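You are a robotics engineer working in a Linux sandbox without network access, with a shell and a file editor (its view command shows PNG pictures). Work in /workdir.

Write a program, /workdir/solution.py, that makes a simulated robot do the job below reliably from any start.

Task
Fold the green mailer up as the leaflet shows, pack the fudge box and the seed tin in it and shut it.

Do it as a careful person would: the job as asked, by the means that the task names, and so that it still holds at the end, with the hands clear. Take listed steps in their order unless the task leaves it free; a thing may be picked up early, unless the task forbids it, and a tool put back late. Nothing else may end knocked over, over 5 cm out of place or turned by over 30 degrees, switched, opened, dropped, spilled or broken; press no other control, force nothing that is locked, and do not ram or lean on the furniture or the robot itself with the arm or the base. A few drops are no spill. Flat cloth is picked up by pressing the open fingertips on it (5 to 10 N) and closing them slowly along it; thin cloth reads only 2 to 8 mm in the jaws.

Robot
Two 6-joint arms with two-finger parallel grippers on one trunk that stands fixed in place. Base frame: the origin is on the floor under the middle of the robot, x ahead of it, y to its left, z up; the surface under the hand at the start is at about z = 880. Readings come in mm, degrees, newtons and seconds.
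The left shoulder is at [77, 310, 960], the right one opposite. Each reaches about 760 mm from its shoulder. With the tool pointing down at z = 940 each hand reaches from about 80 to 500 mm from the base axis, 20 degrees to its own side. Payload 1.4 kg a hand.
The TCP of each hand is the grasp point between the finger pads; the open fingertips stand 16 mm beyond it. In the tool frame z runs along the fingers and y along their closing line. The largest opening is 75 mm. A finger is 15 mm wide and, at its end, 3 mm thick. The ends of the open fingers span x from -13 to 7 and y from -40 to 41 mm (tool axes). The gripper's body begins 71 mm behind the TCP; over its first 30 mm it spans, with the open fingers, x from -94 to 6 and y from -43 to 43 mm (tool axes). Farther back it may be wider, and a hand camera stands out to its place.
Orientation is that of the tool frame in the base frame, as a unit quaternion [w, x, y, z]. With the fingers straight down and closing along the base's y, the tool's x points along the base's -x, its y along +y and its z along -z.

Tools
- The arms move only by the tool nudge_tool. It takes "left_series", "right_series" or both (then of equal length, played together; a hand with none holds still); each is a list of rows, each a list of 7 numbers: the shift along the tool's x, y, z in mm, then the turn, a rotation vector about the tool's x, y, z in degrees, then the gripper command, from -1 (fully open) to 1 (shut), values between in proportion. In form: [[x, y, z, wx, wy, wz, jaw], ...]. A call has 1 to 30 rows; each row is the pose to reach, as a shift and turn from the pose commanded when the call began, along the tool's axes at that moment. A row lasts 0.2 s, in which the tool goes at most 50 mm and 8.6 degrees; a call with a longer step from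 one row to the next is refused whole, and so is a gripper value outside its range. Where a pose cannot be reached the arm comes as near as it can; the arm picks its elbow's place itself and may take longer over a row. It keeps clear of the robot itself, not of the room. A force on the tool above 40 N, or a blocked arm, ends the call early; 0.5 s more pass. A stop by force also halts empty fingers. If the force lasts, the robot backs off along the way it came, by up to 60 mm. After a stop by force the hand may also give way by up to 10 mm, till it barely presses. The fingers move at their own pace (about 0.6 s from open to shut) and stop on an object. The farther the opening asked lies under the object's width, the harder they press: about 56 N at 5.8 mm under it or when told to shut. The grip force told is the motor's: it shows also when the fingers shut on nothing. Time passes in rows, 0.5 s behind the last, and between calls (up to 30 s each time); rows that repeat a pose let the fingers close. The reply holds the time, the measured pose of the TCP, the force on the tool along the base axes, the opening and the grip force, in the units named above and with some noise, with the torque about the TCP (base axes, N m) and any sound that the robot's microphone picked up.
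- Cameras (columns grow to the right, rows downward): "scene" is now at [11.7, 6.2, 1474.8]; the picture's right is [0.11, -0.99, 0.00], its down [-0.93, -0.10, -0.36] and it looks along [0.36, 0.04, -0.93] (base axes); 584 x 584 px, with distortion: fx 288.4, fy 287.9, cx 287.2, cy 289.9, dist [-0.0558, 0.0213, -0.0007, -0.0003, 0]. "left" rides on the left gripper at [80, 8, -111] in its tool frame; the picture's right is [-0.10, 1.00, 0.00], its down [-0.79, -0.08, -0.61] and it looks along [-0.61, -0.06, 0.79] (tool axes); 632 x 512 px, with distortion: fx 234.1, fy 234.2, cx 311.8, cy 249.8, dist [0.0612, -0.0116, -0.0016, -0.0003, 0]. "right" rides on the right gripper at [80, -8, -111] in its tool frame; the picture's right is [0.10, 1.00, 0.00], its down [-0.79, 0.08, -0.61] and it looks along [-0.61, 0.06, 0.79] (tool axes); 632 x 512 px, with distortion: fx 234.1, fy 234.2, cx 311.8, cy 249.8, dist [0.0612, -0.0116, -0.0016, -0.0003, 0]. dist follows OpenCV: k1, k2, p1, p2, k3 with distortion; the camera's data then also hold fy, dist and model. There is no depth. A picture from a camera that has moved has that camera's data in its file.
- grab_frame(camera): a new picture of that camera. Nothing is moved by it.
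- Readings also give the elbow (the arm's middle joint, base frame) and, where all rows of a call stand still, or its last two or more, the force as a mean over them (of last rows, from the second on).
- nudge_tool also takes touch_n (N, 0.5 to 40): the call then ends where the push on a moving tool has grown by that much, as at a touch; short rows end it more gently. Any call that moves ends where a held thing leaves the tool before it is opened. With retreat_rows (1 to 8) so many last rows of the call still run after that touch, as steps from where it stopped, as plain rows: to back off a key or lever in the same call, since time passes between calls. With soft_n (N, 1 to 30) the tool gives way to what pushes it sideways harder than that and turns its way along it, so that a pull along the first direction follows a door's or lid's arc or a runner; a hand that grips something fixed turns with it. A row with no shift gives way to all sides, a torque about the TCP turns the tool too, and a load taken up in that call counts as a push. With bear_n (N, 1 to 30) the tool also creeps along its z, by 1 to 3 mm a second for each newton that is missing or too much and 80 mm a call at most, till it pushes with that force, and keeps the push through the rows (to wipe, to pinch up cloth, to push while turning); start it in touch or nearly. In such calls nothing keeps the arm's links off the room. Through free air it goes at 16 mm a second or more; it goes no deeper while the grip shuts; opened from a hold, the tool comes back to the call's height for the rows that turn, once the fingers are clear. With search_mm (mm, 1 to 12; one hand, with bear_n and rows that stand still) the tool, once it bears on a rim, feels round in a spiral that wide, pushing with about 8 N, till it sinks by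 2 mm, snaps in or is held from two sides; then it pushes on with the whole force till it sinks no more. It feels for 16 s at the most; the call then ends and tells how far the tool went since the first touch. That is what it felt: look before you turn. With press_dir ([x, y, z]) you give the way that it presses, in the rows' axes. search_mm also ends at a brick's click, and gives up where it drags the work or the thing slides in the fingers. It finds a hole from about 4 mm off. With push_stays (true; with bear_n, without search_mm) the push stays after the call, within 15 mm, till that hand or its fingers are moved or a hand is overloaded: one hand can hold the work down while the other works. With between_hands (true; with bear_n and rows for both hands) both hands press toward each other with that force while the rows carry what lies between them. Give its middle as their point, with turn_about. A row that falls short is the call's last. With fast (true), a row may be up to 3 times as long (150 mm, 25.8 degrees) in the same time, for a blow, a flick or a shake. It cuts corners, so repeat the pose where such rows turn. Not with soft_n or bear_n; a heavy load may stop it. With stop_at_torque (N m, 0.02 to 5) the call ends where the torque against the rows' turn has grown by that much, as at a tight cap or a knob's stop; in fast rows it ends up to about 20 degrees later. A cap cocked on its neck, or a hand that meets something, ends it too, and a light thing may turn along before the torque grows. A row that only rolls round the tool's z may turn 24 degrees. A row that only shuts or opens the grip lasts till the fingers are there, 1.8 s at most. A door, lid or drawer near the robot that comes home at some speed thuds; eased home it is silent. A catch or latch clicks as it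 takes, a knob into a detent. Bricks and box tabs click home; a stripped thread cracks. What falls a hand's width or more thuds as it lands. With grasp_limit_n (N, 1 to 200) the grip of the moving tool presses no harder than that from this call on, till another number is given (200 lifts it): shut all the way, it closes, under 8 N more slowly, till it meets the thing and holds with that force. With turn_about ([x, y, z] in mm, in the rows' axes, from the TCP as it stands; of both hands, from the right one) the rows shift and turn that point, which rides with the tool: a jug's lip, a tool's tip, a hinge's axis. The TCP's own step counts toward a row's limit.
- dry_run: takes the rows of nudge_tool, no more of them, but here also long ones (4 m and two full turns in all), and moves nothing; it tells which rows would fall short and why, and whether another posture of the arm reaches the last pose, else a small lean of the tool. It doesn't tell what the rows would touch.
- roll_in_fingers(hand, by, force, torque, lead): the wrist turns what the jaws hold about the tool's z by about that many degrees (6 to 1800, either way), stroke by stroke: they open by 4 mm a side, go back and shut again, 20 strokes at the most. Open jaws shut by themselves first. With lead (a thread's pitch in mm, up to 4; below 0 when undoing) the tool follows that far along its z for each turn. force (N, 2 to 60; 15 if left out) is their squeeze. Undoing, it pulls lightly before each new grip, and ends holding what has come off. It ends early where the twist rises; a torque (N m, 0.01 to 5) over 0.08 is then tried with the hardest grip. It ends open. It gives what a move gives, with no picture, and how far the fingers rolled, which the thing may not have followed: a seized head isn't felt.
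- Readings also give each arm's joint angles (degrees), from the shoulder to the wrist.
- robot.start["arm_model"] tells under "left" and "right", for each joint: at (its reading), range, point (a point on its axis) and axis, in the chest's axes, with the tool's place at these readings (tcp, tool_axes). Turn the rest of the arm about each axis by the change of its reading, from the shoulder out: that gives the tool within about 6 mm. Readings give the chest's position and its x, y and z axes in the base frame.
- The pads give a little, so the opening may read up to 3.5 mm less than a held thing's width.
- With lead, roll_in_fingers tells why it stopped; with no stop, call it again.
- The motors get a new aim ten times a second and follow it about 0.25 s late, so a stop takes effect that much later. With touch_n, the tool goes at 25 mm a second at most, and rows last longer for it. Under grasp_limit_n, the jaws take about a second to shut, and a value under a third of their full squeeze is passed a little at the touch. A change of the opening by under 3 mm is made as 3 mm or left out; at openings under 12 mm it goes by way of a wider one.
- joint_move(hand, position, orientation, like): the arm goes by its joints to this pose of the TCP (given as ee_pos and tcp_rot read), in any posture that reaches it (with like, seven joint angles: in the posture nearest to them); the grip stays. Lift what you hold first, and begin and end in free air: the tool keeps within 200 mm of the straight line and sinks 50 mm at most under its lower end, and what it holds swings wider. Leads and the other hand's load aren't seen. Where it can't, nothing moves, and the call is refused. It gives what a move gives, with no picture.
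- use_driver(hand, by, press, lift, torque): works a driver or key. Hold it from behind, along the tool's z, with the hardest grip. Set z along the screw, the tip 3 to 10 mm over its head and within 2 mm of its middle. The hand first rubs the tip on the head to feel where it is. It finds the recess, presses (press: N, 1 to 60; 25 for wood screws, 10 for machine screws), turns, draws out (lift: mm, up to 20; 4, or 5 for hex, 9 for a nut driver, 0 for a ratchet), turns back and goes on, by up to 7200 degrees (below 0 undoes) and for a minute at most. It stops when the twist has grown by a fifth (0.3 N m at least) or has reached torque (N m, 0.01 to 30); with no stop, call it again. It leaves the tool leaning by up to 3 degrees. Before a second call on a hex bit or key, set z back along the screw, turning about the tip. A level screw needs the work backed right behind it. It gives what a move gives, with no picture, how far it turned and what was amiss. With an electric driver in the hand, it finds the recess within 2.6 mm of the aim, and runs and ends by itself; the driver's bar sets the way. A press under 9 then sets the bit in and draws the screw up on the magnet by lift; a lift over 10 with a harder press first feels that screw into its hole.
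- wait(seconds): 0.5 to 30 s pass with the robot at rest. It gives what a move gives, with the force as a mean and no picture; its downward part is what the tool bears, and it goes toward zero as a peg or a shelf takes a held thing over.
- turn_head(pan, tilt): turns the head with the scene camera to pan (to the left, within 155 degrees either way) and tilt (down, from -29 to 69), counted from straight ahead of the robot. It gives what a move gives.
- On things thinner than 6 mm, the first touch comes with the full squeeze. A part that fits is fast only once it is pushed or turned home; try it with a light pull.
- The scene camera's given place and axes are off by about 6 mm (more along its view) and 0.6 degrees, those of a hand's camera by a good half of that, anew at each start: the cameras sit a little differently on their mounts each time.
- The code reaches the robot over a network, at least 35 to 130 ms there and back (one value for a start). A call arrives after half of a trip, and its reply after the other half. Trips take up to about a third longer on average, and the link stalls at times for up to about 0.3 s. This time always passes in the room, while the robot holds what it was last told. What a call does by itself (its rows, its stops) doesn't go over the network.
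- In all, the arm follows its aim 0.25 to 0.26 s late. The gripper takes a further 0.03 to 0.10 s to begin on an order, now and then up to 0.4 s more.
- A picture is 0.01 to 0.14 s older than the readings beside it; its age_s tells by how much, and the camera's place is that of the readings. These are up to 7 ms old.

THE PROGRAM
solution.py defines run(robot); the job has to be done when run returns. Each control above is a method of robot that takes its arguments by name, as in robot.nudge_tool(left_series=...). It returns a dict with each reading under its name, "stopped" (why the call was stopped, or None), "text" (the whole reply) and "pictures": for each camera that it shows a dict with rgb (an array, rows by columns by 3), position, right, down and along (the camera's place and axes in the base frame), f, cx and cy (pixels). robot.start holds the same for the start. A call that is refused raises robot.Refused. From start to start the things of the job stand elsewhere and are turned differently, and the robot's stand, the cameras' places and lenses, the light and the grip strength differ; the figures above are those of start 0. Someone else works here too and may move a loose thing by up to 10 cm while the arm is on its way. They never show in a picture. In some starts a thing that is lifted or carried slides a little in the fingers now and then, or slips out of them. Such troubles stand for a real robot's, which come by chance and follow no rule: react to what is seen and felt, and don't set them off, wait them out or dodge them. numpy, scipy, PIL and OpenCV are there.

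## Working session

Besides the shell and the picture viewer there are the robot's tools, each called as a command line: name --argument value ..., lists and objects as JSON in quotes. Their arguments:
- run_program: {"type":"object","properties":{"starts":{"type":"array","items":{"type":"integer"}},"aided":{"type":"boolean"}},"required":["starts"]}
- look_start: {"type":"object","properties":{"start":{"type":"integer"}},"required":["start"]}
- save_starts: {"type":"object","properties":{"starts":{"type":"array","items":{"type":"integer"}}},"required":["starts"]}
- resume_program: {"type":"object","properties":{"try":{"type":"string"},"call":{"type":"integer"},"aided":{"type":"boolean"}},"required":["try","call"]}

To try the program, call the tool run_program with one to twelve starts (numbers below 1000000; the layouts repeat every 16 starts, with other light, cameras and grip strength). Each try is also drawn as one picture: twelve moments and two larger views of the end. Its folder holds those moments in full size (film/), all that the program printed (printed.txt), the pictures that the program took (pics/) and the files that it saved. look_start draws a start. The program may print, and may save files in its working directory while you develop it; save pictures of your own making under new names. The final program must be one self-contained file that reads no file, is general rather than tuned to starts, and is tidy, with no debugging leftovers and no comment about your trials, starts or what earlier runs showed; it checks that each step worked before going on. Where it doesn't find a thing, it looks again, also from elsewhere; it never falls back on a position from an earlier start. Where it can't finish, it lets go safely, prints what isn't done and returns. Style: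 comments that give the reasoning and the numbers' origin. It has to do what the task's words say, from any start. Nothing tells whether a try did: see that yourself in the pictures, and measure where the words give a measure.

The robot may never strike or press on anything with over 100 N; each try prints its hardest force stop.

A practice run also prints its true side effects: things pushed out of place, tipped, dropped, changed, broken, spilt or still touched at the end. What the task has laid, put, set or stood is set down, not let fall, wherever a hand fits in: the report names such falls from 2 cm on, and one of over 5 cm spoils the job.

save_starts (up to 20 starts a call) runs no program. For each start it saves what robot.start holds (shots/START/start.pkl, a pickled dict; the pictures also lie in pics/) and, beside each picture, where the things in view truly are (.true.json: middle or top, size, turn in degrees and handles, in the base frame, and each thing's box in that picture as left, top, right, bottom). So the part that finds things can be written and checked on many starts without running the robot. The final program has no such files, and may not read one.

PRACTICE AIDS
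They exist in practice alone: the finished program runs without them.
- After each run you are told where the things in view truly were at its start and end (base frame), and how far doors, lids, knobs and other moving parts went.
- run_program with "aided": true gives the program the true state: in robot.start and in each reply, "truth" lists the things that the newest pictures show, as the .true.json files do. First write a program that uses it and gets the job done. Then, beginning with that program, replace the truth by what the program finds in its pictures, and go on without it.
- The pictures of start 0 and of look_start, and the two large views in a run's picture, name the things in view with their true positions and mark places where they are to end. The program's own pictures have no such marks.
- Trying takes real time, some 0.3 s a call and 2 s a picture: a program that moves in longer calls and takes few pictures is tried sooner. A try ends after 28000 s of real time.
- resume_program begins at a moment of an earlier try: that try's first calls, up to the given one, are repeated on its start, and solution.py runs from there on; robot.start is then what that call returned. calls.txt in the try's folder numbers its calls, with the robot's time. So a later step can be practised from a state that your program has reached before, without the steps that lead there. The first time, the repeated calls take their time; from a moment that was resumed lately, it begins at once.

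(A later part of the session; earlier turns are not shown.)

run_program --starts '[35,36,37,39,40,44,32,33,34,38,45,46]' --aided true

```text
start 35: the program ran to its end; ended at 524 s after 354 calls; force stops 0; side effects: none; picture: runs/076_start35/film.png
truly, at the start (base frame, mm): green mailer middle [331.0, 84.0, 741.0], turned -59.0 degrees; fudge box middle [416.0, -285.0, 759.0], turned 120.0 degrees; green mailer inside top [335.0, 86.0, 743.0], turned -59.0 degrees; seed tin middle [505.0, -240.0, 758.0], turned 113.0 degrees; green mailer front wall middle [247.0, 33.0, 741.0], turned to 0.0 degrees (shut 90.0, open 0.0); green mailer left front ear middle [178.0, 149.0, 741.0], turned to -0.0 degrees (shut 90.0, open 0.0); green mailer left outer wall middle [258.0, 204.0, 741.0], turned to 0.0 degrees (shut 90.0, open 0.0); green mailer right front ear middle [318.0, -82.0, 741.0], turned to -0.0 degrees (shut 90.0, open 0.0); green mailer back wall middle [416.0, 135.0, 741.0], turned to -0.0 degrees (shut 90.0, open 0.0); green mailer right outer wall middle [404.0, -37.0, 741.0], turned to 0.0 degrees (shut 90.0, open 0.0); green mailer left wall top middle [240.0, 235.0, 741.0], turned to 0.0 degrees (shut 90.0, open 0.0); green mailer right wall top middle [423.0, -67.0, 741.0], turned to 0.0 degrees (shut 90.0, open 0.0); green mailer left back ear middle [345.0, 250.0, 741.0], turned to 0.0 degrees (shut 90.0, open 0.0); green mailer left inner wall middle [221.0, 265.0, 741.0], turned to 0.0 degrees (shut 90.0, open 0.0); green mailer right back ear middle [485.0, 19.0, 741.0], turned to 0.0 degrees (shut 90.0, open 0.0); gift board middle [460.0, -263.0, 744.0], turned 117.0 degrees
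truly, at the end (base frame, mm): green mailer middle [388.0, 72.0, 741.0], turned -94.0 degrees; green mailer left wall top middle [395.0, 177.0, 807.0], turned to 80.5 degrees (shut 90.0, open 0.0); green mailer right wall top middle [382.0, -33.0, 807.0], turned to 81.9 degrees (shut 90.0, open 0.0); green mailer left outer wall middle [395.0, 180.0, 774.0], turned to 89.7 degrees (shut 90.0, open 0.0); green mailer left inner wall middle [395.0, 173.0, 776.0], turned to 98.7 degrees (shut 90.0, open 0.0); green mailer right outer wall middle [382.0, -37.0, 774.0], turned to 89.6 degrees (shut 90.0, open 0.0); green mailer right inner wall middle [382.0, -30.0, 775.0], turned to 97.4 degrees (shut 90.0, open 0.0); green mailer right lid wing middle [383.0, -20.0, 780.0], turned to 103.2 degrees (shut 90.0, open 0.0); gift board middle [460.0, -263.0, 744.0], turned 117.0 degrees; green mailer lid middle [389.0, 72.0, 804.0], turned to 91.0 degrees (shut 90.0, open 0.0); green mailer front wall middle [322.0, 76.0, 774.0], turned to 89.3 degrees (shut 90.0, open 0.0); green mailer tuck flap middle [325.0, 76.0, 773.0], turned to 88.6 degrees (shut 90.0, open 0.0); green mailer back wall middle [454.0, 67.0, 774.0], turned to 91.0 degrees (shut 90.0, open 0.0); green mailer leaflet middle [762.0, 158.0, 873.0], turned -96.0 degrees
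truly, parts that move: green mailer front wall turns from 90 (shut) to 0 (open) degrees: 0 at the start, 0 to 145 on the way, 89.3 at the end; green mailer left front ear turns from 90 (shut) to 0 (open) degrees: -0 at the start, -23.5 to 172 on the way, 89.6 at the end; green mailer left outer wall turns from 90 (shut) to 0 (open) degrees: 0 at the start, 0 to 90.4 on the way, 89.7 at the end; green mailer right front ear turns from 90 (shut) to 0 (open) degrees: -0 at the start, -23.5 to 156.5 on the way, 89.6 at the end; green mailer back wall turns from 90 (shut) to 0 (open) degrees: -0 at the start, -0 to 91.2 on the way, 91 at the end; green mailer right outer wall turns from 90 (shut) to 0 (open) degrees: 0 at the start, 0 to 90.4 on the way, 89.6 at the end; green mailer left wall top turns from 90 (shut) to 0 (open) degrees: 0 at the start, 0 to 99.2 on the way, 80.5 at the end; green mailer right wall top turns from 90 (shut) to 0 (open) degrees: 0 at the start, -0.6 to 99 on the way, 81.9 at the end
raise the front wall: the blank lay too near and had to be slid out first

start 36: the program ran to its end; ended at 129 s after 98 calls; force stops 0; side effects: none; picture: runs/076_start36/film.png
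truly, at the start (base frame, mm): green mailer middle [484.0, 166.0, 741.0], turned -62.0 degrees; fudge box middle [507.0, -293.0, 759.0], turned 24.0 degrees; green mailer inside top [487.0, 168.0, 743.0], turned -62.0 degrees; seed tin middle [543.0, -386.0, 758.0], turned 17.0 degrees; green mailer left inner wall middle [385.0, 353.0, 741.0], turned to 0.0 degrees (shut 90.0, open 0.0); green mailer left wall top middle [401.0, 322.0, 741.0], turned to 0.0 degrees (shut 90.0, open 0.0); coffee bean beaker middle [440.0, -700.0, 920.0], turned 90.0 degrees; green mailer left outer wall middle [418.0, 290.0, 741.0], turned to 0.0 degrees (shut 90.0, open 0.0); green mailer left back ear middle [507.0, 331.0, 741.0], turned to 0.0 degrees (shut 90.0, open 0.0); green mailer left front ear middle [335.0, 239.0, 741.0], turned to -0.0 degrees (shut 90.0, open 0.0); green mailer left lid wing middle [602.0, 365.0, 741.0], turned to 0.0 degrees (shut 90.0, open 0.0); sponge middle [585.0, -605.0, 896.0]; gift board middle [525.0, -340.0, 744.0], turned 21.0 degrees; green mailer back wall middle [572.0, 212.0, 741.0], turned to -0.0 degrees (shut 90.0, open 0.0); green mailer front wall middle [397.0, 120.0, 741.0], turned to 0.0 degrees (shut 90.0, open 0.0); green mailer lid middle [658.0, 257.0, 741.0], turned to 0.0 degrees (shut 90.0, open 0.0)
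truly, at the end (base frame, mm): green mailer middle [496.0, 168.0, 750.0], turned -58.0 degrees; fudge box middle [507.0, -293.0, 759.0], turned 24.0 degrees; green mailer inside top [499.0, 170.0, 751.0], turned -58.0 degrees; seed tin middle [543.0, -386.0, 758.0], turned 17.0 degrees; green mailer right front ear middle [505.0, 15.0, 788.0], turned to -1.4 degrees (shut 90.0, open 0.0); green mailer right inner wall middle [607.0, -13.0, 750.0], turned to -0.0 degrees (shut 90.0, open 0.0); green mailer right wall top middle [588.0, 17.0, 750.0], turned to -0.0 degrees (shut 90.0, open 0.0); green mailer right outer wall middle [570.0, 48.0, 750.0], turned to 0.3 degrees (shut 90.0, open 0.0); green mailer left front ear middle [363.0, 244.0, 788.0], turned to -1.3 degrees (shut 90.0, open 0.0); green mailer left wall top middle [403.0, 318.0, 750.0], turned to -0.0 degrees (shut 90.0, open 0.0); green mailer left inner wall middle [384.0, 348.0, 751.0], turned to -0.0 degrees (shut 90.0, open 0.0); green mailer left outer wall middle [422.0, 288.0, 750.0], turned to 0.5 degrees (shut 90.0, open 0.0); green mailer left back ear middle [508.0, 333.0, 742.0], turned to 0.4 degrees (shut 90.0, open 0.0); green mailer front wall middle [434.0, 130.0, 789.0], turned to 72.4 degrees (shut 90.0, open 0.0); green mailer right back ear middle [649.0, 104.0, 742.0], turned to 0.0 degrees (shut 90.0, open 0.0); green mailer left lid wing middle [600.0, 374.0, 742.0], turned to 0.0 degrees (shut 90.0, open 0.0)
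truly, parts that move: green mailer left inner wall turns from 90 (shut) to 0 (open) degrees: 0 at the start, 0 to 0 on the way, -0 at the end; green mailer left wall top turns from 90 (shut) to 0 (open) degrees: 0 at the start, 0 to 0 on the way, -0 at the end; green mailer left outer wall turns from 90 (shut) to 0 (open) degrees: 0 at the start, 0 to 2.7 on the way, 0.5 at the end; green mailer left back ear turns from 90 (shut) to 0 (open) degrees: 0 at the start, 0 to 0.4 on the way, 0.4 at the end; green mailer left front ear turns from 90 (shut) to 0 (open) degrees: -0 at the start, -1.3 to -0 on the way, -1.3 at the end; green mailer left lid wing turns from 90 (shut) to 0 (open) degrees: 0 at the start, 0 to 0 on the way, 0 at the end; green mailer back wall turns from 90 (shut) to 0 (open) degrees: -0 at the start, -0 to 32.5 on the way, 7.3 at the end; green mailer front wall turns from 90 (shut) to 0 (open) degrees: 0 at the start, 0 to 127.6 on the way, 72.4 at the end
lift the lid: it is out of reach
lift the lid: it is out of reach
lift the lid: it is out of reach
lift the lid: it is out of reach

start 37: the program ran to its end; ended at 507 s after 338 calls; force stops 0; side effects: none; picture: runs/076_start37/film.png
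truly, at the start (base frame, mm): green mailer middle [310.0, 138.0, 741.0], turned -79.0 degrees; fudge box middle [301.0, -295.0, 759.0], turned 153.0 degrees; green mailer inside top [314.0, 138.0, 743.0], turned -79.0 degrees; seed tin middle [350.0, -208.0, 758.0], turned 146.0 degrees; green mailer front wall middle [213.0, 118.0, 741.0], turned to 0.0 degrees (shut 90.0, open 0.0); green mailer back wall middle [407.0, 157.0, 741.0], turned to -0.0 degrees (shut 90.0, open 0.0); green mailer left outer wall middle [282.0, 276.0, 741.0], turned to 0.0 degrees (shut 90.0, open 0.0); green mailer right outer wall middle [338.0, -1.0, 741.0], turned to 0.0 degrees (shut 90.0, open 0.0); green mailer left front ear middle [187.0, 250.0, 741.0], turned to -0.0 degrees (shut 90.0, open 0.0); green mailer right front ear middle [241.0, -14.0, 741.0], turned to -0.0 degrees (shut 90.0, open 0.0); green mailer left back ear middle [379.0, 289.0, 741.0], turned to 0.0 degrees (shut 90.0, open 0.0); green mailer right back ear middle [433.0, 25.0, 741.0], turned to 0.0 degrees (shut 90.0, open 0.0); green mailer right inner wall middle [352.0, -70.0, 741.0], turned to 0.0 degrees (shut 90.0, open 0.0); green mailer left wall top middle [275.0, 311.0, 741.0], turned to 0.0 degrees (shut 90.0, open 0.0); green mailer right wall top middle [345.0, -36.0, 741.0], turned to 0.0 degrees (shut 90.0, open 0.0); gift board middle [325.0, -252.0, 744.0], turned 150.0 degrees
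truly, at the end (base frame, mm): green mailer middle [377.0, 70.0, 741.0], turned -94.0 degrees; green mailer right wall top middle [369.0, -35.0, 807.0], turned to 81.0 degrees (shut 90.0, open 0.0); green mailer left wall top middle [385.0, 175.0, 807.0], turned to 80.8 degrees (shut 90.0, open 0.0); green mailer right outer wall middle [369.0, -38.0, 774.0], turned to 89.6 degrees (shut 90.0, open 0.0); green mailer right inner wall middle [369.0, -31.0, 776.0], turned to 98.3 degrees (shut 90.0, open 0.0); green mailer right lid wing middle [370.0, -21.0, 780.0], turned to 103.2 degrees (shut 90.0, open 0.0); green mailer left lid wing middle [384.0, 163.0, 780.0], turned to 99.6 degrees (shut 90.0, open 0.0); green mailer left outer wall middle [386.0, 178.0, 774.0], turned to 89.6 degrees (shut 90.0, open 0.0); green mailer left inner wall middle [385.0, 171.0, 776.0], turned to 98.5 degrees (shut 90.0, open 0.0); gift board middle [325.0, -252.0, 744.0], turned 150.0 degrees; green mailer lid middle [377.0, 70.0, 804.0], turned to 90.9 degrees (shut 90.0, open 0.0); green mailer front wall middle [310.0, 76.0, 774.0], turned to 89.2 degrees (shut 90.0, open 0.0); green mailer tuck flap middle [313.0, 75.0, 773.0], turned to 88.8 degrees (shut 90.0, open 0.0); green mailer back wall middle [443.0, 65.0, 774.0], turned to 91.2 degrees (shut 90.0, open 0.0); sponge middle [535.0, -555.0, 896.0]; green mailer leaflet middle [832.0, -27.0, 873.0], turned -81.0 degrees
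truly, parts that move: green mailer front wall turns from 90 (shut) to 0 (open) degrees: 0 at the start, 0 to 154.2 on the way, 89.2 at the end; green mailer back wall turns from 90 (shut) to 0 (open) degrees: -0 at the start, -0 to 91.2 on the way, 91.2 at the end; green mailer left outer wall turns from 90 (shut) to 0 (open) degrees: 0 at the start, 0 to 90.4 on the way, 89.6 at the end; green mailer right outer wall turns from 90 (shut) to 0 (open) degrees: 0 at the start, 0 to 91.2 on the way, 89.6 at the end; green mailer left front ear turns from 90 (shut) to 0 (open) degrees: -0 at the start, -55.5 to 172 on the way, 89.6 at the end; green mailer right front ear turns from 90 (shut) to 0 (open) degrees: -0 at the start, -55.5 to 156.5 on the way, 89.6 at the end; green mailer left back ear turns from 90 (shut) to 0 (open) degrees: 0 at the start, -1.3 to 158.3 on the way, 89.6 at the end; green mailer right back ear turns from 90 (shut) to 0 (open) degrees: 0 at the start, -1.5 to 158.4 on the way, 89.6 at the end

start 39: the program ran to its end; ended at 235 s after 151 calls; force stops 1, the hardest at 40 N; side effects: none; picture: runs/076_start39/film.png
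truly, at the start (base frame, mm): green mailer middle [334.0, 149.0, 741.0], turned -77.0 degrees; fudge box middle [591.0, -39.0, 759.0], turned 18.0 degrees; green mailer inside top [338.0, 150.0, 743.0], turned -77.0 degrees; seed tin middle [616.0, -136.0, 758.0], turned 11.0 degrees; green mailer left outer wall middle [302.0, 286.0, 741.0], turned to 0.0 degrees (shut 90.0, open 0.0); green mailer left wall top middle [294.0, 321.0, 741.0], turned to 0.0 degrees (shut 90.0, open 0.0); green mailer left back ear middle [398.0, 303.0, 741.0], turned to 0.0 degrees (shut 90.0, open 0.0); green mailer back wall middle [431.0, 172.0, 741.0], turned to -0.0 degrees (shut 90.0, open 0.0); green mailer left front ear middle [208.0, 258.0, 741.0], turned to -0.0 degrees (shut 90.0, open 0.0); green mailer front wall middle [238.0, 127.0, 741.0], turned to 0.0 degrees (shut 90.0, open 0.0); green mailer left inner wall middle [286.0, 356.0, 741.0], turned to 0.0 degrees (shut 90.0, open 0.0); green mailer left lid wing middle [499.0, 313.0, 741.0], turned to 0.0 degrees (shut 90.0, open 0.0); green mailer lid middle [526.0, 194.0, 741.0], turned to 0.0 degrees (shut 90.0, open 0.0); green mailer right outer wall middle [367.0, 12.0, 741.0], turned to 0.0 degrees (shut 90.0, open 0.0); green mailer right back ear middle [460.0, 40.0, 741.0], turned to 0.0 degrees (shut 90.0, open 0.0); green mailer right front ear middle [270.0, -4.0, 741.0], turned to -0.0 degrees (shut 90.0, open 0.0)
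truly, at the end (base frame, mm): green mailer middle [299.0, 178.0, 769.0], turned -73.0 degrees; fudge box middle [591.0, -39.0, 759.0], turned 18.0 degrees; green mailer inside top [303.0, 179.0, 769.0], turned -73.0 degrees; seed tin middle [616.0, -136.0, 758.0], turned 11.0 degrees; green mailer right front ear middle [283.0, 33.0, 828.0], turned to -11.3 degrees (shut 90.0, open 0.0); green mailer right inner wall middle [361.0, -25.0, 770.0], turned to 0.0 degrees (shut 90.0, open 0.0); green mailer left front ear middle [204.0, 290.0, 828.0], turned to -10.2 degrees (shut 90.0, open 0.0); green mailer right wall top middle [351.0, 9.0, 770.0], turned to -0.0 degrees (shut 90.0, open 0.0); green mailer right outer wall middle [340.0, 43.0, 769.0], turned to 0.4 degrees (shut 90.0, open 0.0); green mailer left wall top middle [247.0, 347.0, 769.0], turned to -0.0 degrees (shut 90.0, open 0.0); green mailer left outer wall middle [257.0, 313.0, 769.0], turned to 0.2 degrees (shut 90.0, open 0.0); green mailer left inner wall middle [236.0, 381.0, 769.0], turned to 0.0 degrees (shut 90.0, open 0.0); green mailer right back ear middle [426.0, 76.0, 742.0], turned to 0.2 degrees (shut 90.0, open 0.0); green mailer left back ear middle [347.0, 334.0, 742.0], turned to -0.0 degrees (shut 90.0, open 0.0); green mailer front wall middle [249.0, 163.0, 827.0], turned to 81.5 degrees (shut 90.0, open 0.0); green mailer left lid wing middle [447.0, 350.0, 747.0], turned to 12.7 degrees (shut 90.0, open 0.0)
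truly, parts that move: green mailer left outer wall turns from 90 (shut) to 0 (open) degrees: 0 at the start, 0 to 3.4 on the way, 0.2 at the end; green mailer left wall top turns from 90 (shut) to 0 (open) degrees: 0 at the start, -0.1 to 0 on the way, -0 at the end; green mailer left back ear turns from 90 (shut) to 0 (open) degrees: 0 at the start, -0.1 to 0 on the way, -0 at the end; green mailer back wall turns from 90 (shut) to 0 (open) degrees: -0 at the start, -0 to 62.2 on the way, 23.9 at the end; green mailer left front ear turns from 90 (shut) to 0 (open) degrees: -0 at the start, -31 to -0 on the way, -10.2 at the end; green mailer front wall turns from 90 (shut) to 0 (open) degrees: 0 at the start, 0 to 147.8 on the way, 81.5 at the end; green mailer left inner wall turns from 90 (shut) to 0 (open) degrees: 0 at the start, -0.1 to 0 on the way, 0 at the end; green mailer left lid wing turns from 90 (shut) to 0 (open) degrees: 0 at the start, 0 to 24.9 on the way, 12.7 at the end
lift the lid: stopped in row 7 (left hand): the force on the tool passed its limit at 40 N (the readings are from after the stop); the commanded pose is now the measured one

start 40: the program ran to its end; ended at 539 s after 383 calls; force stops 1, the hardest at 53 N; side effects: none; picture: runs/076_start40/film.png
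truly, at the start (base frame, mm): green mailer middle [329.0, 183.0, 741.0], turned -98.0 degrees; fudge box middle [489.0, -236.0, 759.0], turned -169.0 degrees; green mailer inside top [333.0, 183.0, 743.0], turned -98.0 degrees; seed tin middle [475.0, -136.0, 758.0], turned -177.0 degrees; coffee bean beaker middle [340.0, -650.0, 920.0], turned 90.0 degrees; sponge middle [485.0, -555.0, 896.0]; green mailer front wall middle [231.0, 196.0, 741.0], turned to 0.0 degrees (shut 90.0, open 0.0); green mailer right outer wall middle [310.0, 43.0, 741.0], turned to 0.0 degrees (shut 90.0, open 0.0); green mailer right front ear middle [214.0, 62.0, 741.0], turned to -0.0 degrees (shut 90.0, open 0.0); green mailer back wall middle [427.0, 170.0, 741.0], turned to -0.0 degrees (shut 90.0, open 0.0); green mailer right wall top middle [305.0, 8.0, 741.0], turned to 0.0 degrees (shut 90.0, open 0.0); green mailer right back ear middle [408.0, 36.0, 741.0], turned to 0.0 degrees (shut 90.0, open 0.0); green mailer left outer wall middle [347.0, 323.0, 741.0], turned to 0.0 degrees (shut 90.0, open 0.0); green mailer left front ear middle [250.0, 330.0, 741.0], turned to -0.0 degrees (shut 90.0, open 0.0); green mailer right inner wall middle [301.0, -27.0, 741.0], turned to 0.0 degrees (shut 90.0, open 0.0); green mailer left back ear middle [443.0, 304.0, 741.0], turned to 0.0 degrees (shut 90.0, open 0.0)
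truly, at the end (base frame, mm): green mailer middle [404.0, 112.0, 741.0], turned -90.0 degrees; fudge box middle [406.0, 149.0, 753.0], turned 180.0 degrees; seed tin middle [425.0, 70.0, 752.0], turned 178.0 degrees; green mailer right lid wing middle [401.0, 21.0, 827.0], turned to 103.1 degrees (shut 90.0, open 0.0); green mailer right wall top middle [403.0, 7.0, 807.0], turned to 81.9 degrees (shut 90.0, open 0.0); green mailer left lid wing middle [402.0, 205.0, 827.0], turned to 99.6 degrees (shut 90.0, open 0.0); green mailer left wall top middle [404.0, 218.0, 807.0], turned to 80.8 degrees (shut 90.0, open 0.0); green mailer right outer wall middle [403.0, 4.0, 774.0], turned to 89.6 degrees (shut 90.0, open 0.0); green mailer tuck flap middle [337.0, 113.0, 879.0], turned to 47.6 degrees (shut 90.0, open 0.0); green mailer right inner wall middle [403.0, 11.0, 775.0], turned to 97.4 degrees (shut 90.0, open 0.0); gift board middle [483.0, -187.0, 744.0], turned -173.0 degrees; green mailer left outer wall middle [404.0, 221.0, 774.0], turned to 89.7 degrees (shut 90.0, open 0.0); green mailer left inner wall middle [404.0, 214.0, 776.0], turned to 98.5 degrees (shut 90.0, open 0.0); green mailer lid middle [417.0, 112.0, 846.0], turned to 51.8 degrees (shut 90.0, open 0.0); green mailer front wall middle [338.0, 113.0, 774.0], turned to 91.0 degrees (shut 90.0, open 0.0); green mailer back wall middle [469.0, 112.0, 774.0], turned to 91.1 degrees (shut 90.0, open 0.0)
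truly, parts that move: green mailer front wall turns from 90 (shut) to 0 (open) degrees: 0 at the start, 0 to 150.3 on the way, 91 at the end; green mailer right outer wall turns from 90 (shut) to 0 (open) degrees: 0 at the start, 0 to 90.9 on the way, 89.6 at the end; green mailer right front ear turns from 90 (shut) to 0 (open) degrees: -0 at the start, -41.6 to 156.5 on the way, 89.6 at the end; green mailer back wall turns from 90 (shut) to 0 (open) degrees: -0 at the start, -0 to 91.2 on the way, 91.1 at the end; green mailer right wall top turns from 90 (shut) to 0 (open) degrees: 0 at the start, -0.6 to 99.1 on the way, 81.9 at the end; green mailer right back ear turns from 90 (shut) to 0 (open) degrees: 0 at the start, -1.4 to 162.8 on the way, 89.6 at the end; green mailer left outer wall turns from 90 (shut) to 0 (open) degrees: 0 at the start, 0 to 90.4 on the way, 89.7 at the end; green mailer left front ear turns from 90 (shut) to 0 (open) degrees: -0 at the start, -39.1 to 172 on the way, 89.6 at the end
shut the lid: stopped in row 8 (left hand): the force on the tool passed its limit at 53 N (the readings are from after the stop); the commanded pose is now the measured one
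shut the lid: the right hand cannot reach
shut the lid: the right hand cannot reach

start 44: the program ran to its end; ended at 527 s after 346 calls; force stops 1, the hardest at 47 N; side effects: none; picture: runs/076_start44/film.png
truly, at the start (base frame, mm): green mailer middle [440.0, 82.0, 741.0], turned -68.0 degrees; fudge box middle [514.0, -257.0, 759.0], turned -104.0 degrees; green mailer inside top [444.0, 84.0, 743.0], turned -68.0 degrees; seed tin middle [419.0, -227.0, 758.0], turned -111.0 degrees; coffee bean beaker middle [390.0, -650.0, 920.0], turned 90.0 degrees; green mailer left inner wall middle [361.0, 279.0, 741.0], turned to 0.0 degrees (shut 90.0, open 0.0); sponge middle [535.0, -555.0, 896.0]; green mailer left wall top middle [374.0, 246.0, 741.0], turned to 0.0 degrees (shut 90.0, open 0.0); green mailer left outer wall middle [387.0, 213.0, 741.0], turned to 0.0 degrees (shut 90.0, open 0.0); green mailer left front ear middle [299.0, 171.0, 741.0], turned to -0.0 degrees (shut 90.0, open 0.0); green mailer left back ear middle [480.0, 244.0, 741.0], turned to 0.0 degrees (shut 90.0, open 0.0); gift board middle [467.0, -242.0, 744.0], turned -107.0 degrees; green mailer left lid wing middle [578.0, 269.0, 741.0], turned to 0.0 degrees (shut 90.0, open 0.0)
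truly, at the end (base frame, mm): green mailer right wall top middle [352.0, 100.0, 807.0], turned to 81.4 degrees (shut 90.0, open 0.0); green mailer left wall top middle [376.0, 309.0, 807.0], turned to 81.3 degrees (shut 90.0, open 0.0); green mailer right outer wall middle [351.0, 96.0, 774.0], turned to 89.6 degrees (shut 90.0, open 0.0); green mailer right inner wall middle [352.0, 103.0, 775.0], turned to 97.9 degrees (shut 90.0, open 0.0); green mailer right lid wing middle [353.0, 113.0, 780.0], turned to 102.9 degrees (shut 90.0, open 0.0); green mailer left lid wing middle [374.0, 297.0, 780.0], turned to 99.2 degrees (shut 90.0, open 0.0); green mailer left outer wall middle [376.0, 312.0, 774.0], turned to 89.6 degrees (shut 90.0, open 0.0); green mailer left inner wall middle [375.0, 305.0, 776.0], turned to 98.0 degrees (shut 90.0, open 0.0); green mailer lid middle [364.0, 204.0, 804.0], turned to 90.9 degrees (shut 90.0, open 0.0); green mailer front wall middle [297.0, 212.0, 774.0], turned to 89.2 degrees (shut 90.0, open 0.0); green mailer tuck flap middle [300.0, 212.0, 773.0], turned to 88.8 degrees (shut 90.0, open 0.0); green mailer back wall middle [429.0, 197.0, 774.0], turned to 91.2 degrees (shut 90.0, open 0.0); gift board middle [467.0, -242.0, 744.0], turned -107.0 degrees
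truly, parts that move: green mailer left inner wall turns from 90 (shut) to 0 (open) degrees: 0 at the start, 0 to 107.6 on the way, 98 at the end; green mailer left wall top turns from 90 (shut) to 0 (open) degrees: 0 at the start, 0 to 98.8 on the way, 81.3 at the end; green mailer left outer wall turns from 90 (shut) to 0 (open) degrees: 0 at the start, 0 to 90.4 on the way, 89.6 at the end; green mailer left front ear turns from 90 (shut) to 0 (open) degrees: -0 at the start, -27.9 to 171.9 on the way, 89.6 at the end; green mailer left back ear turns from 90 (shut) to 0 (open) degrees: 0 at the start, -1.3 to 159.8 on the way, 89.6 at the end; green mailer left lid wing turns from 90 (shut) to 0 (open) degrees: 0 at the start, -22.9 to 172 on the way, 99.2 at the end; green mailer right front ear turns from 90 (shut) to 0 (open) degrees: -0 at the start, -27.9 to 156.1 on the way, 89.6 at the end; green mailer right inner wall turns from 90 (shut) to 0 (open) degrees: 0 at the start, 0 to 108.2 on the way, 97.9 at the end
shut the lid: stopped in row 11 (left hand): the force on the tool passed its limit at 47 N (the readings are from after the stop); the commanded pose is now the measured one

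start 32: the program ran to its end; ended at 476 s after 322 calls; force stops 0; side effects: none; picture: runs/076_start32/film.png
truly, at the start (base frame, mm): green mailer middle [352.0, 92.0, 741.0], turned -76.0 degrees; fudge box middle [465.0, -228.0, 759.0], turned 94.0 degrees; green mailer inside top [356.0, 93.0, 743.0], turned -76.0 degrees; seed tin middle [565.0, -226.0, 758.0], turned 87.0 degrees; coffee bean beaker middle [390.0, -600.0, 920.0], turned 90.0 degrees; sponge middle [535.0, -505.0, 896.0]; green mailer front wall middle [257.0, 67.0, 741.0], turned to 0.0 degrees (shut 90.0, open 0.0); green mailer left front ear middle [224.0, 198.0, 741.0], turned to -0.0 degrees (shut 90.0, open 0.0); green mailer right front ear middle [291.0, -63.0, 741.0], turned to -0.0 degrees (shut 90.0, open 0.0); green mailer left outer wall middle [317.0, 229.0, 741.0], turned to 0.0 degrees (shut 90.0, open 0.0); green mailer right outer wall middle [388.0, -44.0, 741.0], turned to 0.0 degrees (shut 90.0, open 0.0); green mailer back wall middle [448.0, 117.0, 741.0], turned to -0.0 degrees (shut 90.0, open 0.0); green mailer left wall top middle [308.0, 263.0, 741.0], turned to 0.0 degrees (shut 90.0, open 0.0); green mailer right wall top middle [397.0, -79.0, 741.0], turned to 0.0 degrees (shut 90.0, open 0.0); green mailer left inner wall middle [299.0, 298.0, 741.0], turned to 0.0 degrees (shut 90.0, open 0.0); green mailer left back ear middle [413.0, 247.0, 741.0], turned to 0.0 degrees (shut 90.0, open 0.0)
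truly, at the end (base frame, mm): green mailer middle [387.0, 70.0, 741.0], turned -94.0 degrees; green mailer left wall top middle [395.0, 175.0, 807.0], turned to 80.6 degrees (shut 90.0, open 0.0); green mailer right wall top middle [379.0, -35.0, 807.0], turned to 80.7 degrees (shut 90.0, open 0.0); green mailer left outer wall middle [395.0, 178.0, 774.0], turned to 89.7 degrees (shut 90.0, open 0.0); green mailer right outer wall middle [379.0, -38.0, 774.0], turned to 89.6 degrees (shut 90.0, open 0.0); green mailer left inner wall middle [395.0, 171.0, 776.0], turned to 98.6 degrees (shut 90.0, open 0.0); green mailer right inner wall middle [379.0, -31.0, 776.0], turned to 98.6 degrees (shut 90.0, open 0.0); green mailer right lid wing middle [380.0, -21.0, 780.0], turned to 103.2 degrees (shut 90.0, open 0.0); gift board middle [515.0, -227.0, 744.0], turned 91.0 degrees; green mailer lid middle [387.0, 70.0, 804.0], turned to 90.9 degrees (shut 90.0, open 0.0); green mailer front wall middle [320.0, 75.0, 774.0], turned to 89.2 degrees (shut 90.0, open 0.0); green mailer tuck flap middle [323.0, 75.0, 773.0], turned to 88.8 degrees (shut 90.0, open 0.0); green mailer back wall middle [453.0, 65.0, 774.0], turned to 91.2 degrees (shut 90.0, open 0.0); sponge middle [535.0, -505.0, 896.0]
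truly, parts that move: green mailer front wall turns from 90 (shut) to 0 (open) degrees: 0 at the start, 0 to 152.3 on the way, 89.2 at the end; green mailer left front ear turns from 90 (shut) to 0 (open) degrees: -0 at the start, -48.8 to 172 on the way, 89.6 at the end; green mailer right front ear turns from 90 (shut) to 0 (open) degrees: -0 at the start, -48.8 to 160 on the way, 89.6 at the end; green mailer left outer wall turns from 90 (shut) to 0 (open) degrees: 0 at the start, -0.1 to 90.4 on the way, 89.7 at the end; green mailer right outer wall turns from 90 (shut) to 0 (open) degrees: 0 at the start, 0 to 90.5 on the way, 89.6 at the end; green mailer back wall turns from 90 (shut) to 0 (open) degrees: -0 at the start, -0 to 91.2 on the way, 91.2 at the end; green mailer left wall top turns from 90 (shut) to 0 (open) degrees: 0 at the start, 0 to 99 on the way, 80.6 at the end; green mailer right wall top turns from 90 (shut) to 0 (open) degrees: 0 at the start, -0.6 to 99.3 on the way, 80.7 at the end

start 33: the program ran to its end; ended at 513 s after 358 calls; force stops 2, the hardest at 46 N; side effects: none; picture: runs/076_start33/film.png
truly, at the start (base frame, mm): green mailer middle [369.0, 151.0, 741.0], turned -92.0 degrees; fudge box middle [481.0, -165.0, 759.0], turned -50.0 degrees; green mailer inside top [373.0, 151.0, 743.0], turned -92.0 degrees; seed tin middle [401.0, -225.0, 758.0], turned -57.0 degrees; coffee bean beaker middle [390.0, -600.0, 920.0], turned 90.0 degrees; green mailer front wall middle [270.0, 154.0, 741.0], turned to 0.0 degrees (shut 90.0, open 0.0); green mailer right front ear middle [268.0, 19.0, 741.0], turned to -0.0 degrees (shut 90.0, open 0.0); green mailer right outer wall middle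 [365.0, 11.0, 741.0], turned to 0.0 degrees (shut 90.0, open 0.0); sponge middle [535.0, -505.0, 896.0]; green mailer right wall top middle [364.0, -25.0, 741.0], turned to 0.0 degrees (shut 90.0, open 0.0); green mailer back wall middle [468.0, 149.0, 741.0], turned to -0.0 degrees (shut 90.0, open 0.0); green mailer left front ear middle [275.0, 289.0, 741.0], turned to -0.0 degrees (shut 90.0, open 0.0); green mailer left outer wall middle [373.0, 292.0, 741.0], turned to 0.0 degrees (shut 90.0, open 0.0); green mailer right back ear middle [463.0, 14.0, 741.0], turned to 0.0 degrees (shut 90.0, open 0.0); green mailer right inner wall middle [363.0, -61.0, 741.0], turned to 0.0 degrees (shut 90.0, open 0.0); green mailer left wall top middle [374.0, 328.0, 741.0], turned to 0.0 degrees (shut 90.0, open 0.0)
truly, at the end (base frame, mm): green mailer middle [398.0, 145.0, 741.0], turned -97.0 degrees; green mailer right wall top middle [385.0, 41.0, 807.0], turned to 81.2 degrees (shut 90.0, open 0.0); green mailer right outer wall middle [384.0, 37.0, 774.0], turned to 89.6 degrees (shut 90.0, open 0.0); green mailer right inner wall middle [385.0, 45.0, 776.0], turned to 98.1 degrees (shut 90.0, open 0.0); green mailer right lid wing middle [386.0, 54.0, 780.0], turned to 103.0 degrees (shut 90.0, open 0.0); green mailer left wall top middle [411.0, 250.0, 808.0], turned to 70.0 degrees (shut 90.0, open 0.0); gift board middle [441.0, -195.0, 744.0], turned -53.0 degrees; green mailer left lid wing middle [409.0, 238.0, 780.0], turned to 99.3 degrees (shut 90.0, open 0.0); green mailer left inner wall middle [410.0, 244.0, 777.0], turned to 105.6 degrees (shut 90.0, open 0.0); green mailer left outer wall middle [411.0, 253.0, 774.0], turned to 89.7 degrees (shut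 90.0, open 0.0); green mailer lid middle [398.0, 145.0, 804.0], turned to 90.9 degrees (shut 90.0, open 0.0); green mailer front wall middle [331.0, 153.0, 774.0], turned to 89.2 degrees (shut 90.0, open 0.0); green mailer tuck flap middle [334.0, 153.0, 773.0], turned to 88.8 degrees (shut 90.0, open 0.0); green mailer back wall middle [463.0, 137.0, 774.0], turned to 91.2 degrees (shut 90.0, open 0.0)
truly, parts that move: green mailer front wall turns from 90 (shut) to 0 (open) degrees: 0 at the start, 0 to 145.5 on the way, 89.2 at the end; green mailer right front ear turns from 90 (shut) to 0 (open) degrees: -0 at the start, -24.7 to 156.4 on the way, 89.6 at the end; green mailer right outer wall turns from 90 (shut) to 0 (open) degrees: 0 at the start, -0.1 to 90.7 on the way, 89.6 at the end; green mailer right wall top turns from 90 (shut) to 0 (open) degrees: 0 at the start, -0.6 to 99 on the way, 81.2 at the end; green mailer back wall turns from 90 (shut) to 0 (open) degrees: -0 at the start, -0 to 91.2 on the way, 91.2 at the end; green mailer left front ear turns from 90 (shut) to 0 (open) degrees: -0 at the start, -24.7 to 172 on the way, 89.6 at the end; green mailer left outer wall turns from 90 (shut) to 0 (open) degrees: 0 at the start, 0 to 90.4 on the way, 89.7 at the end; green mailer right back ear turns from 90 (shut) to 0 (open) degrees: 0 at the start, -2.7 to 164.5 on the way, 89.6 at the end
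fold the right ears in: stopped in row 4 (left hand): the force on the tool passed its limit at 46 N (the readings are from after the stop); the commanded pose is now the measured one
shut the lid: stopped in row 11 (left hand): the force on the tool passed its limit at 46 N (the readings are from after the stop); the commanded pose is now the measured one

start 34: the program ran to its end; ended at 487 s after 325 calls; force stops 0; side effects: none; picture: runs/076_start34/film.png
truly, at the start (base frame, mm): green mailer middle [428.0, 110.0, 741.0], turned -31.0 degrees; fudge box middle [400.0, -291.0, 759.0], turned 65.0 degrees; green mailer inside top [430.0, 114.0, 743.0], turned -31.0 degrees; seed tin middle [488.0, -338.0, 758.0], turned 58.0 degrees; coffee bean beaker middle [390.0, -700.0, 920.0], turned 90.0 degrees; sponge middle [535.0, -605.0, 896.0]; green mailer left lid wing middle [427.0, 342.0, 741.0], turned to 0.0 degrees (shut 90.0, open 0.0); green mailer left back ear middle [364.0, 264.0, 741.0], turned to 0.0 degrees (shut 90.0, open 0.0); green mailer tuck flap middle [579.0, 358.0, 741.0], turned to -0.0 degrees (shut 90.0, open 0.0); green mailer lid middle [530.0, 278.0, 741.0], turned to 0.0 degrees (shut 90.0, open 0.0); green mailer left inner wall middle [247.0, 221.0, 741.0], turned to 0.0 degrees (shut 90.0, open 0.0); gift board middle [444.0, -314.0, 744.0], turned 62.0 degrees; green mailer left wall top middle [277.0, 203.0, 741.0], turned to 0.0 degrees (shut 90.0, open 0.0); green mailer left outer wall middle [307.0, 184.0, 741.0], turned to 0.0 degrees (shut 90.0, open 0.0); green mailer back wall middle [479.0, 195.0, 741.0], turned to -0.0 degrees (shut 90.0, open 0.0); green mailer right lid wing middle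 [634.0, 216.0, 741.0], turned to 0.0 degrees (shut 90.0, open 0.0)
truly, at the end (base frame, mm): green mailer middle [387.0, 67.0, 741.0], turned -95.0 degrees; green mailer left wall top middle [397.0, 172.0, 807.0], turned to 80.8 degrees (shut 90.0, open 0.0); green mailer right wall top middle [378.0, -37.0, 807.0], turned to 81.3 degrees (shut 90.0, open 0.0); green mailer left outer wall middle [397.0, 176.0, 774.0], turned to 89.6 degrees (shut 90.0, open 0.0); green mailer left inner wall middle [397.0, 168.0, 776.0], turned to 98.5 degrees (shut 90.0, open 0.0); green mailer right outer wall middle [377.0, -41.0, 774.0], turned to 89.6 degrees (shut 90.0, open 0.0); green mailer right inner wall middle [378.0, -33.0, 776.0], turned to 98.0 degrees (shut 90.0, open 0.0); green mailer right lid wing middle [379.0, -24.0, 780.0], turned to 103.2 degrees (shut 90.0, open 0.0); green mailer lid middle [388.0, 67.0, 804.0], turned to 90.9 degrees (shut 90.0, open 0.0); gift board middle [444.0, -314.0, 744.0], turned 62.0 degrees; green mailer front wall middle [321.0, 74.0, 774.0], turned to 89.2 degrees (shut 90.0, open 0.0); green mailer tuck flap middle [324.0, 73.0, 773.0], turned to 88.8 degrees (shut 90.0, open 0.0); green mailer back wall middle [453.0, 61.0, 774.0], turned to 91.2 degrees (shut 90.0, open 0.0)
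truly, parts that move: green mailer left lid wing turns from 90 (shut) to 0 (open) degrees: 0 at the start, -22.3 to 172 on the way, 99.4 at the end; green mailer left back ear turns from 90 (shut) to 0 (open) degrees: 0 at the start, -0.9 to 156.4 on the way, 89.6 at the end; green mailer tuck flap turns from 90 (shut) to 0 (open) degrees: -0 at the start, -1.5 to 115.2 on the way, 88.8 at the end; green mailer lid turns from 90 (shut) to 0 (open) degrees: 0 at the start, -8 to 90.9 on the way, 90.9 at the end; green mailer left inner wall turns from 90 (shut) to 0 (open) degrees: 0 at the start, 0 to 108.7 on the way, 98.5 at the end; green mailer left wall top turns from 90 (shut) to 0 (open) degrees: 0 at the start, 0 to 99 on the way, 80.8 at the end; green mailer left outer wall turns from 90 (shut) to 0 (open) degrees: 0 at the start, -0.1 to 90.4 on the way, 89.6 at the end; green mailer back wall turns from 90 (shut) to 0 (open) degrees: -0 at the start, -0 to 91.2 on the way, 91.2 at the end

start 38: the program ran to its end; ended at 481 s after 326 calls; force stops 0; side effects: none; picture: runs/076_start38/film.png
truly, at the start (base frame, mm): green mailer middle [430.0, 118.0, 741.0], turned -112.0 degrees; fudge box middle [493.0, -296.0, 759.0], turned -76.0 degrees; green mailer inside top [434.0, 117.0, 743.0], turned -112.0 degrees; seed tin middle [395.0, -315.0, 758.0], turned -83.0 degrees; gift board middle [444.0, -305.0, 744.0], turned -79.0 degrees; green mailer right inner wall middle [349.0, -78.0, 741.0], turned to 0.0 degrees (shut 90.0, open 0.0); green mailer right wall top middle [363.0, -45.0, 741.0], turned to 0.0 degrees (shut 90.0, open 0.0); green mailer left front ear middle [391.0, 280.0, 741.0], turned to -0.0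 degrees (shut 90.0, open 0.0); green mailer right outer wall middle [376.0, -12.0, 741.0], turned to 0.0 degrees (shut 90.0, open 0.0); green mailer right back ear middle [469.0, -44.0, 741.0], turned to 0.0 degrees (shut 90.0, open 0.0); green mailer right front ear middle [288.0, 31.0, 741.0], turned to -0.0 degrees (shut 90.0, open 0.0); green mailer left inner wall middle [511.0, 314.0, 741.0], turned to 0.0 degrees (shut 90.0, open 0.0); green mailer left wall top middle [498.0, 282.0, 741.0], turned to 0.0 degrees (shut 90.0, open 0.0); green mailer right lid wing middle [567.0, -69.0, 741.0], turned to 0.0 degrees (shut 90.0, open 0.0); green mailer left outer wall middle [484.0, 249.0, 741.0], turned to 0.0 degrees (shut 90.0, open 0.0); green mailer front wall middle [339.0, 156.0, 741.0], turned to 0.0 degrees (shut 90.0, open 0.0)
truly, at the end (base frame, mm): green mailer middle [390.0, 71.0, 741.0], turned -96.0 degrees; green mailer left wall top middle [401.0, 176.0, 807.0], turned to 80.8 degrees (shut 90.0, open 0.0); green mailer right wall top middle [379.0, -33.0, 807.0], turned to 82.0 degrees (shut 90.0, open 0.0); green mailer left outer wall middle [402.0, 179.0, 774.0], turned to 89.6 degrees (shut 90.0, open 0.0); green mailer left inner wall middle [401.0, 172.0, 776.0], turned to 98.5 degrees (shut 90.0, open 0.0); green mailer right outer wall middle [379.0, -37.0, 774.0], turned to 89.6 degrees (shut 90.0, open 0.0); green mailer right inner wall middle [380.0, -29.0, 775.0], turned to 97.3 degrees (shut 90.0, open 0.0); green mailer right lid wing middle [380.0, -20.0, 780.0], turned to 103.2 degrees (shut 90.0, open 0.0); green mailer lid middle [391.0, 71.0, 804.0], turned to 90.9 degrees (shut 90.0, open 0.0); gift board middle [444.0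, -305.0, 744.0], turned -79.0 degrees; green mailer front wall middle [324.0, 78.0, 774.0], turned to 89.2 degrees (shut 90.0, open 0.0); green mailer tuck flap middle [327.0, 78.0, 773.0], turned to 88.8 degrees (shut 90.0, open 0.0); green mailer back wall middle [456.0, 64.0, 774.0], turned to 91.2 degrees (shut 90.0, open 0.0)
truly, parts that move: green mailer right inner wall turns from 90 (shut) to 0 (open) degrees: 0 at the start, 0 to 108.6 on the way, 97.3 at the end; green mailer right wall top turns from 90 (shut) to 0 (open) degrees: 0 at the start, -0.5 to 99.2 on the way, 82 at the end; green mailer left front ear turns from 90 (shut) to 0 (open) degrees: -0 at the start, -45.1 to 172 on the way, 89.6 at the end; green mailer right outer wall turns from 90 (shut) to 0 (open) degrees: 0 at the start, 0 to 91.2 on the way, 89.6 at the end; green mailer right back ear turns from 90 (shut) to 0 (open) degrees: 0 at the start, -1.3 to 163.2 on the way, 89.6 at the end; green mailer right front ear turns from 90 (shut) to 0 (open) degrees: -0 at the start, -48.3 to 156.2 on the way, 89.6 at the end; green mailer left inner wall turns from 90 (shut) to 0 (open) degrees: 0 at the start, 0 to 105.4 on the way, 98.5 at the end; green mailer left wall top turns from 90 (shut) to 0 (open) degrees: 0 at the start, 0 to 99.1 on the way, 80.8 at the end

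start 45: the program ran to its end; ended at 455 s after 328 calls; force stops 0; side effects: none; picture: runs/076_start45/film.png
truly, at the start (base frame, mm): green mailer middle [466.0, 216.0, 741.0], turned -88.0 degrees; fudge box middle [380.0, -174.0, 759.0], turned 16.0 degrees; green mailer inside top [470.0, 217.0, 743.0], turned -88.0 degrees; seed tin middle [402.0, -271.0, 758.0], turned 9.0 degrees; green mailer front wall middle [367.0, 213.0, 741.0], turned to 0.0 degrees (shut 90.0, open 0.0); coffee bean beaker middle [440.0, -600.0, 920.0], turned 90.0 degrees; green mailer right front ear middle [373.0, 78.0, 741.0], turned to -0.0 degrees (shut 90.0, open 0.0); green mailer left front ear middle [363.0, 347.0, 741.0], turned to -0.0 degrees (shut 90.0, open 0.0); green mailer right outer wall middle [471.0, 75.0, 741.0], turned to 0.0 degrees (shut 90.0, open 0.0); green mailer left outer wall middle [460.0, 357.0, 741.0], turned to 0.0 degrees (shut 90.0, open 0.0); green mailer back wall middle [565.0, 220.0, 741.0], turned to -0.0 degrees (shut 90.0, open 0.0); green mailer right wall top middle [473.0, 40.0, 741.0], turned to 0.0 degrees (shut 90.0, open 0.0); green mailer left wall top middle [459.0, 393.0, 741.0], turned to 0.0 degrees (shut 90.0, open 0.0); green mailer right inner wall middle [474.0, 4.0, 741.0], turned to 0.0 degrees (shut 90.0, open 0.0); green mailer right back ear middle [569.0, 85.0, 741.0], turned to 0.0 degrees (shut 90.0, open 0.0); green mailer left back ear middle [558.0, 355.0, 741.0], turned to 0.0 degrees (shut 90.0, open 0.0)
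truly, at the end (base frame, mm): green mailer middle [386.0, 126.0, 741.0], turned -117.0 degrees; fudge box middle [408.0, 178.0, 753.0], turned -28.0 degrees; green mailer inside top [390.0, 124.0, 743.0], turned -117.0 degrees; seed tin middle [365.0, 126.0, 752.0], turned -37.0 degrees; green mailer right lid wing middle [360.0, 37.0, 857.0], turned to 103.2 degrees (shut 90.0, open 0.0); green mailer left lid wing middle [443.0, 202.0, 857.0], turned to 99.4 degrees (shut 90.0, open 0.0); green mailer left wall top middle [434.0, 220.0, 807.0], turned to 80.4 degrees (shut 90.0, open 0.0); green mailer right wall top middle [339.0, 32.0, 807.0], turned to 81.3 degrees (shut 90.0, open 0.0); green mailer left outer wall middle [435.0, 223.0, 774.0], turned to 89.7 degrees (shut 90.0, open 0.0); green mailer lid middle [421.0, 108.0, 866.0], turned to 23.1 degrees (shut 90.0, open 0.0); green mailer left inner wall middle [432.0, 216.0, 776.0], turned to 98.9 degrees (shut 90.0, open 0.0); green mailer right outer wall middle [338.0, 29.0, 774.0], turned to 89.6 degrees (shut 90.0, open 0.0); green mailer right inner wall middle [341.0, 35.0, 776.0], turned to 98.0 degrees (shut 90.0, open 0.0); green mailer tuck flap middle [386.0, 126.0, 951.0], turned to 2.8 degrees (shut 90.0, open 0.0); green mailer front wall middle [327.0, 156.0, 774.0], turned to 89.5 degrees (shut 90.0, open 0.0); gift board middle [391.0, -222.0, 744.0], turned 13.0 degrees
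truly, parts that move: green mailer front wall turns from 90 (shut) to 0 (open) degrees: 0 at the start, 0 to 152.2 on the way, 89.5 at the end; green mailer right front ear turns from 90 (shut) to 0 (open) degrees: -0 at the start, -48.4 to 156.9 on the way, 89.6 at the end; green mailer left front ear turns from 90 (shut) to 0 (open) degrees: -0 at the start, -48.4 to 171.7 on the way, 89.6 at the end; green mailer right outer wall turns from 90 (shut) to 0 (open) degrees: 0 at the start, 0 to 90.6 on the way, 89.6 at the end; green mailer left outer wall turns from 90 (shut) to 0 (open) degrees: 0 at the start, 0 to 90.4 on the way, 89.7 at the end; green mailer back wall turns from 90 (shut) to 0 (open) degrees: -0 at the start, -0 to 91.2 on the way, 91.1 at the end; green mailer right wall top turns from 90 (shut) to 0 (open) degrees: 0 at the start, -0.6 to 99.4 on the way, 81.3 at the end; green mailer left wall top turns from 90 (shut) to 0 (open) degrees: 0 at the start, 0 to 99.1 on the way, 80.4 at the end
fold wings and flap in: the left hand cannot reach
fold wings and flap in: the left hand cannot reach
fold wings and flap in: the left hand cannot reach

start 46: the program ran to its end; ended at 239 s after 163 calls; force stops 1, the hardest at 40 N; side effects: none; picture: runs/076_start46/film.png
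truly, at the start (base frame, mm): green mailer middle [367.0, 2.0, 741.0], turned -93.0 degrees; fudge box middle [516.0, -264.0, 759.0], turned 18.0 degrees; green mailer inside top [371.0, 1.0, 743.0], turned -93.0 degrees; seed tin middle [542.0, -361.0, 758.0], turned 11.0 degrees; green mailer front wall middle [268.0, 7.0, 741.0], turned to 0.0 degrees (shut 90.0, open 0.0); green mailer left front ear middle [277.0, 142.0, 741.0], turned to -0.0 degrees (shut 90.0, open 0.0); green mailer left outer wall middle [375.0, 142.0, 741.0], turned to 0.0 degrees (shut 90.0, open 0.0); green mailer left wall top middle [377.0, 178.0, 741.0], turned to 0.0 degrees (shut 90.0, open 0.0); green mailer left inner wall middle [379.0, 213.0, 741.0], turned to 0.0 degrees (shut 90.0, open 0.0); green mailer right front ear middle [262.0, -127.0, 741.0], turned to -0.0 degrees (shut 90.0, open 0.0); green mailer back wall middle [466.0, -4.0, 741.0], turned to -0.0 degrees (shut 90.0, open 0.0); green mailer left back ear middle [472.0, 131.0, 741.0], turned to 0.0 degrees (shut 90.0, open 0.0); green mailer right outer wall middle [359.0, -139.0, 741.0], turned to 0.0 degrees (shut 90.0, open 0.0); coffee bean beaker middle [440.0, -700.0, 920.0], turned 90.0 degrees; green mailer right wall top middle [357.0, -175.0, 741.0], turned to 0.0 degrees (shut 90.0, open 0.0); green mailer right back ear middle [457.0, -139.0, 741.0], turned to 0.0 degrees (shut 90.0, open 0.0)
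truly, at the end (base frame, mm): green mailer middle [528.0, -28.0, 747.0], turned -126.0 degrees; fudge box middle [521.0, -298.0, 759.0], turned 14.0 degrees; green mailer inside top [532.0, -31.0, 748.0], turned -126.0 degrees; seed tin middle [541.0, -395.0, 758.0], turned 8.0 degrees; green mailer left front ear middle [534.0, 134.0, 772.0], turned to -1.1 degrees (shut 90.0, open 0.0); green mailer right wall top middle [425.0, -171.0, 747.0], turned to -0.4 degrees (shut 90.0, open 0.0); green mailer right back ear middle [528.0, -195.0, 743.0], turned to 0.0 degrees (shut 90.0, open 0.0); green mailer right inner wall middle [404.0, -200.0, 747.0], turned to -0.5 degrees (shut 90.0, open 0.0); green mailer right outer wall middle [446.0, -142.0, 747.0], turned to 0.2 degrees (shut 90.0, open 0.0); green mailer front wall middle [455.0, 25.0, 773.0], turned to 35.5 degrees (shut 90.0, open 0.0); green mailer right front ear middle [376.0, -85.0, 772.0], turned to -0.0 degrees (shut 90.0, open 0.0); gift board middle [531.0, -348.0, 744.0], turned 12.0 degrees; green mailer right lid wing middle [617.0, -242.0, 743.0], turned to -0.1 degrees (shut 90.0, open 0.0); green mailer left outer wall middle [611.0, 86.0, 747.0], turned to 0.2 degrees (shut 90.0, open 0.0); green mailer left wall top middle [632.0, 115.0, 747.0], turned to 0.1 degrees (shut 90.0, open 0.0); green mailer back wall middle [609.0, -86.0, 743.0], turned to 6.5 degrees (shut 90.0, open 0.0)
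truly, parts that move: green mailer front wall turns from 90 (shut) to 0 (open) degrees: 0 at the start, -0.2 to 69.2 on the way, 35.5 at the end; green mailer left front ear turns from 90 (shut) to 0 (open) degrees: -0 at the start, -1.1 to -0 on the way, -1.1 at the end; green mailer left outer wall turns from 90 (shut) to 0 (open) degrees: 0 at the start, 0 to 2.3 on the way, 0.2 at the end; green mailer left wall top turns from 90 (shut) to 0 (open) degrees: 0 at the start, 0 to 0.1 on the way, 0.1 at the end; green mailer left inner wall turns from 90 (shut) to 0 (open) degrees: 0 at the start, 0 to 0.2 on the way, 0.1 at the end; green mailer right front ear turns from 90 (shut) to 0 (open) degrees: -0 at the start, -0.2 to -0 on the way, -0 at the end; green mailer back wall turns from 90 (shut) to 0 (open) degrees: -0 at the start, -0 to 35.3 on the way, 6.5 at the end; green mailer left back ear turns from 90 (shut) to 0 (open) degrees: 0 at the start, 0 to 0.1 on the way, 0.1 at the end
raise the front wall: stopped in row 11 (left hand): the force on the tool passed its limit at 40 N (the readings are from after the stop); the commanded pose is now the measured one
```

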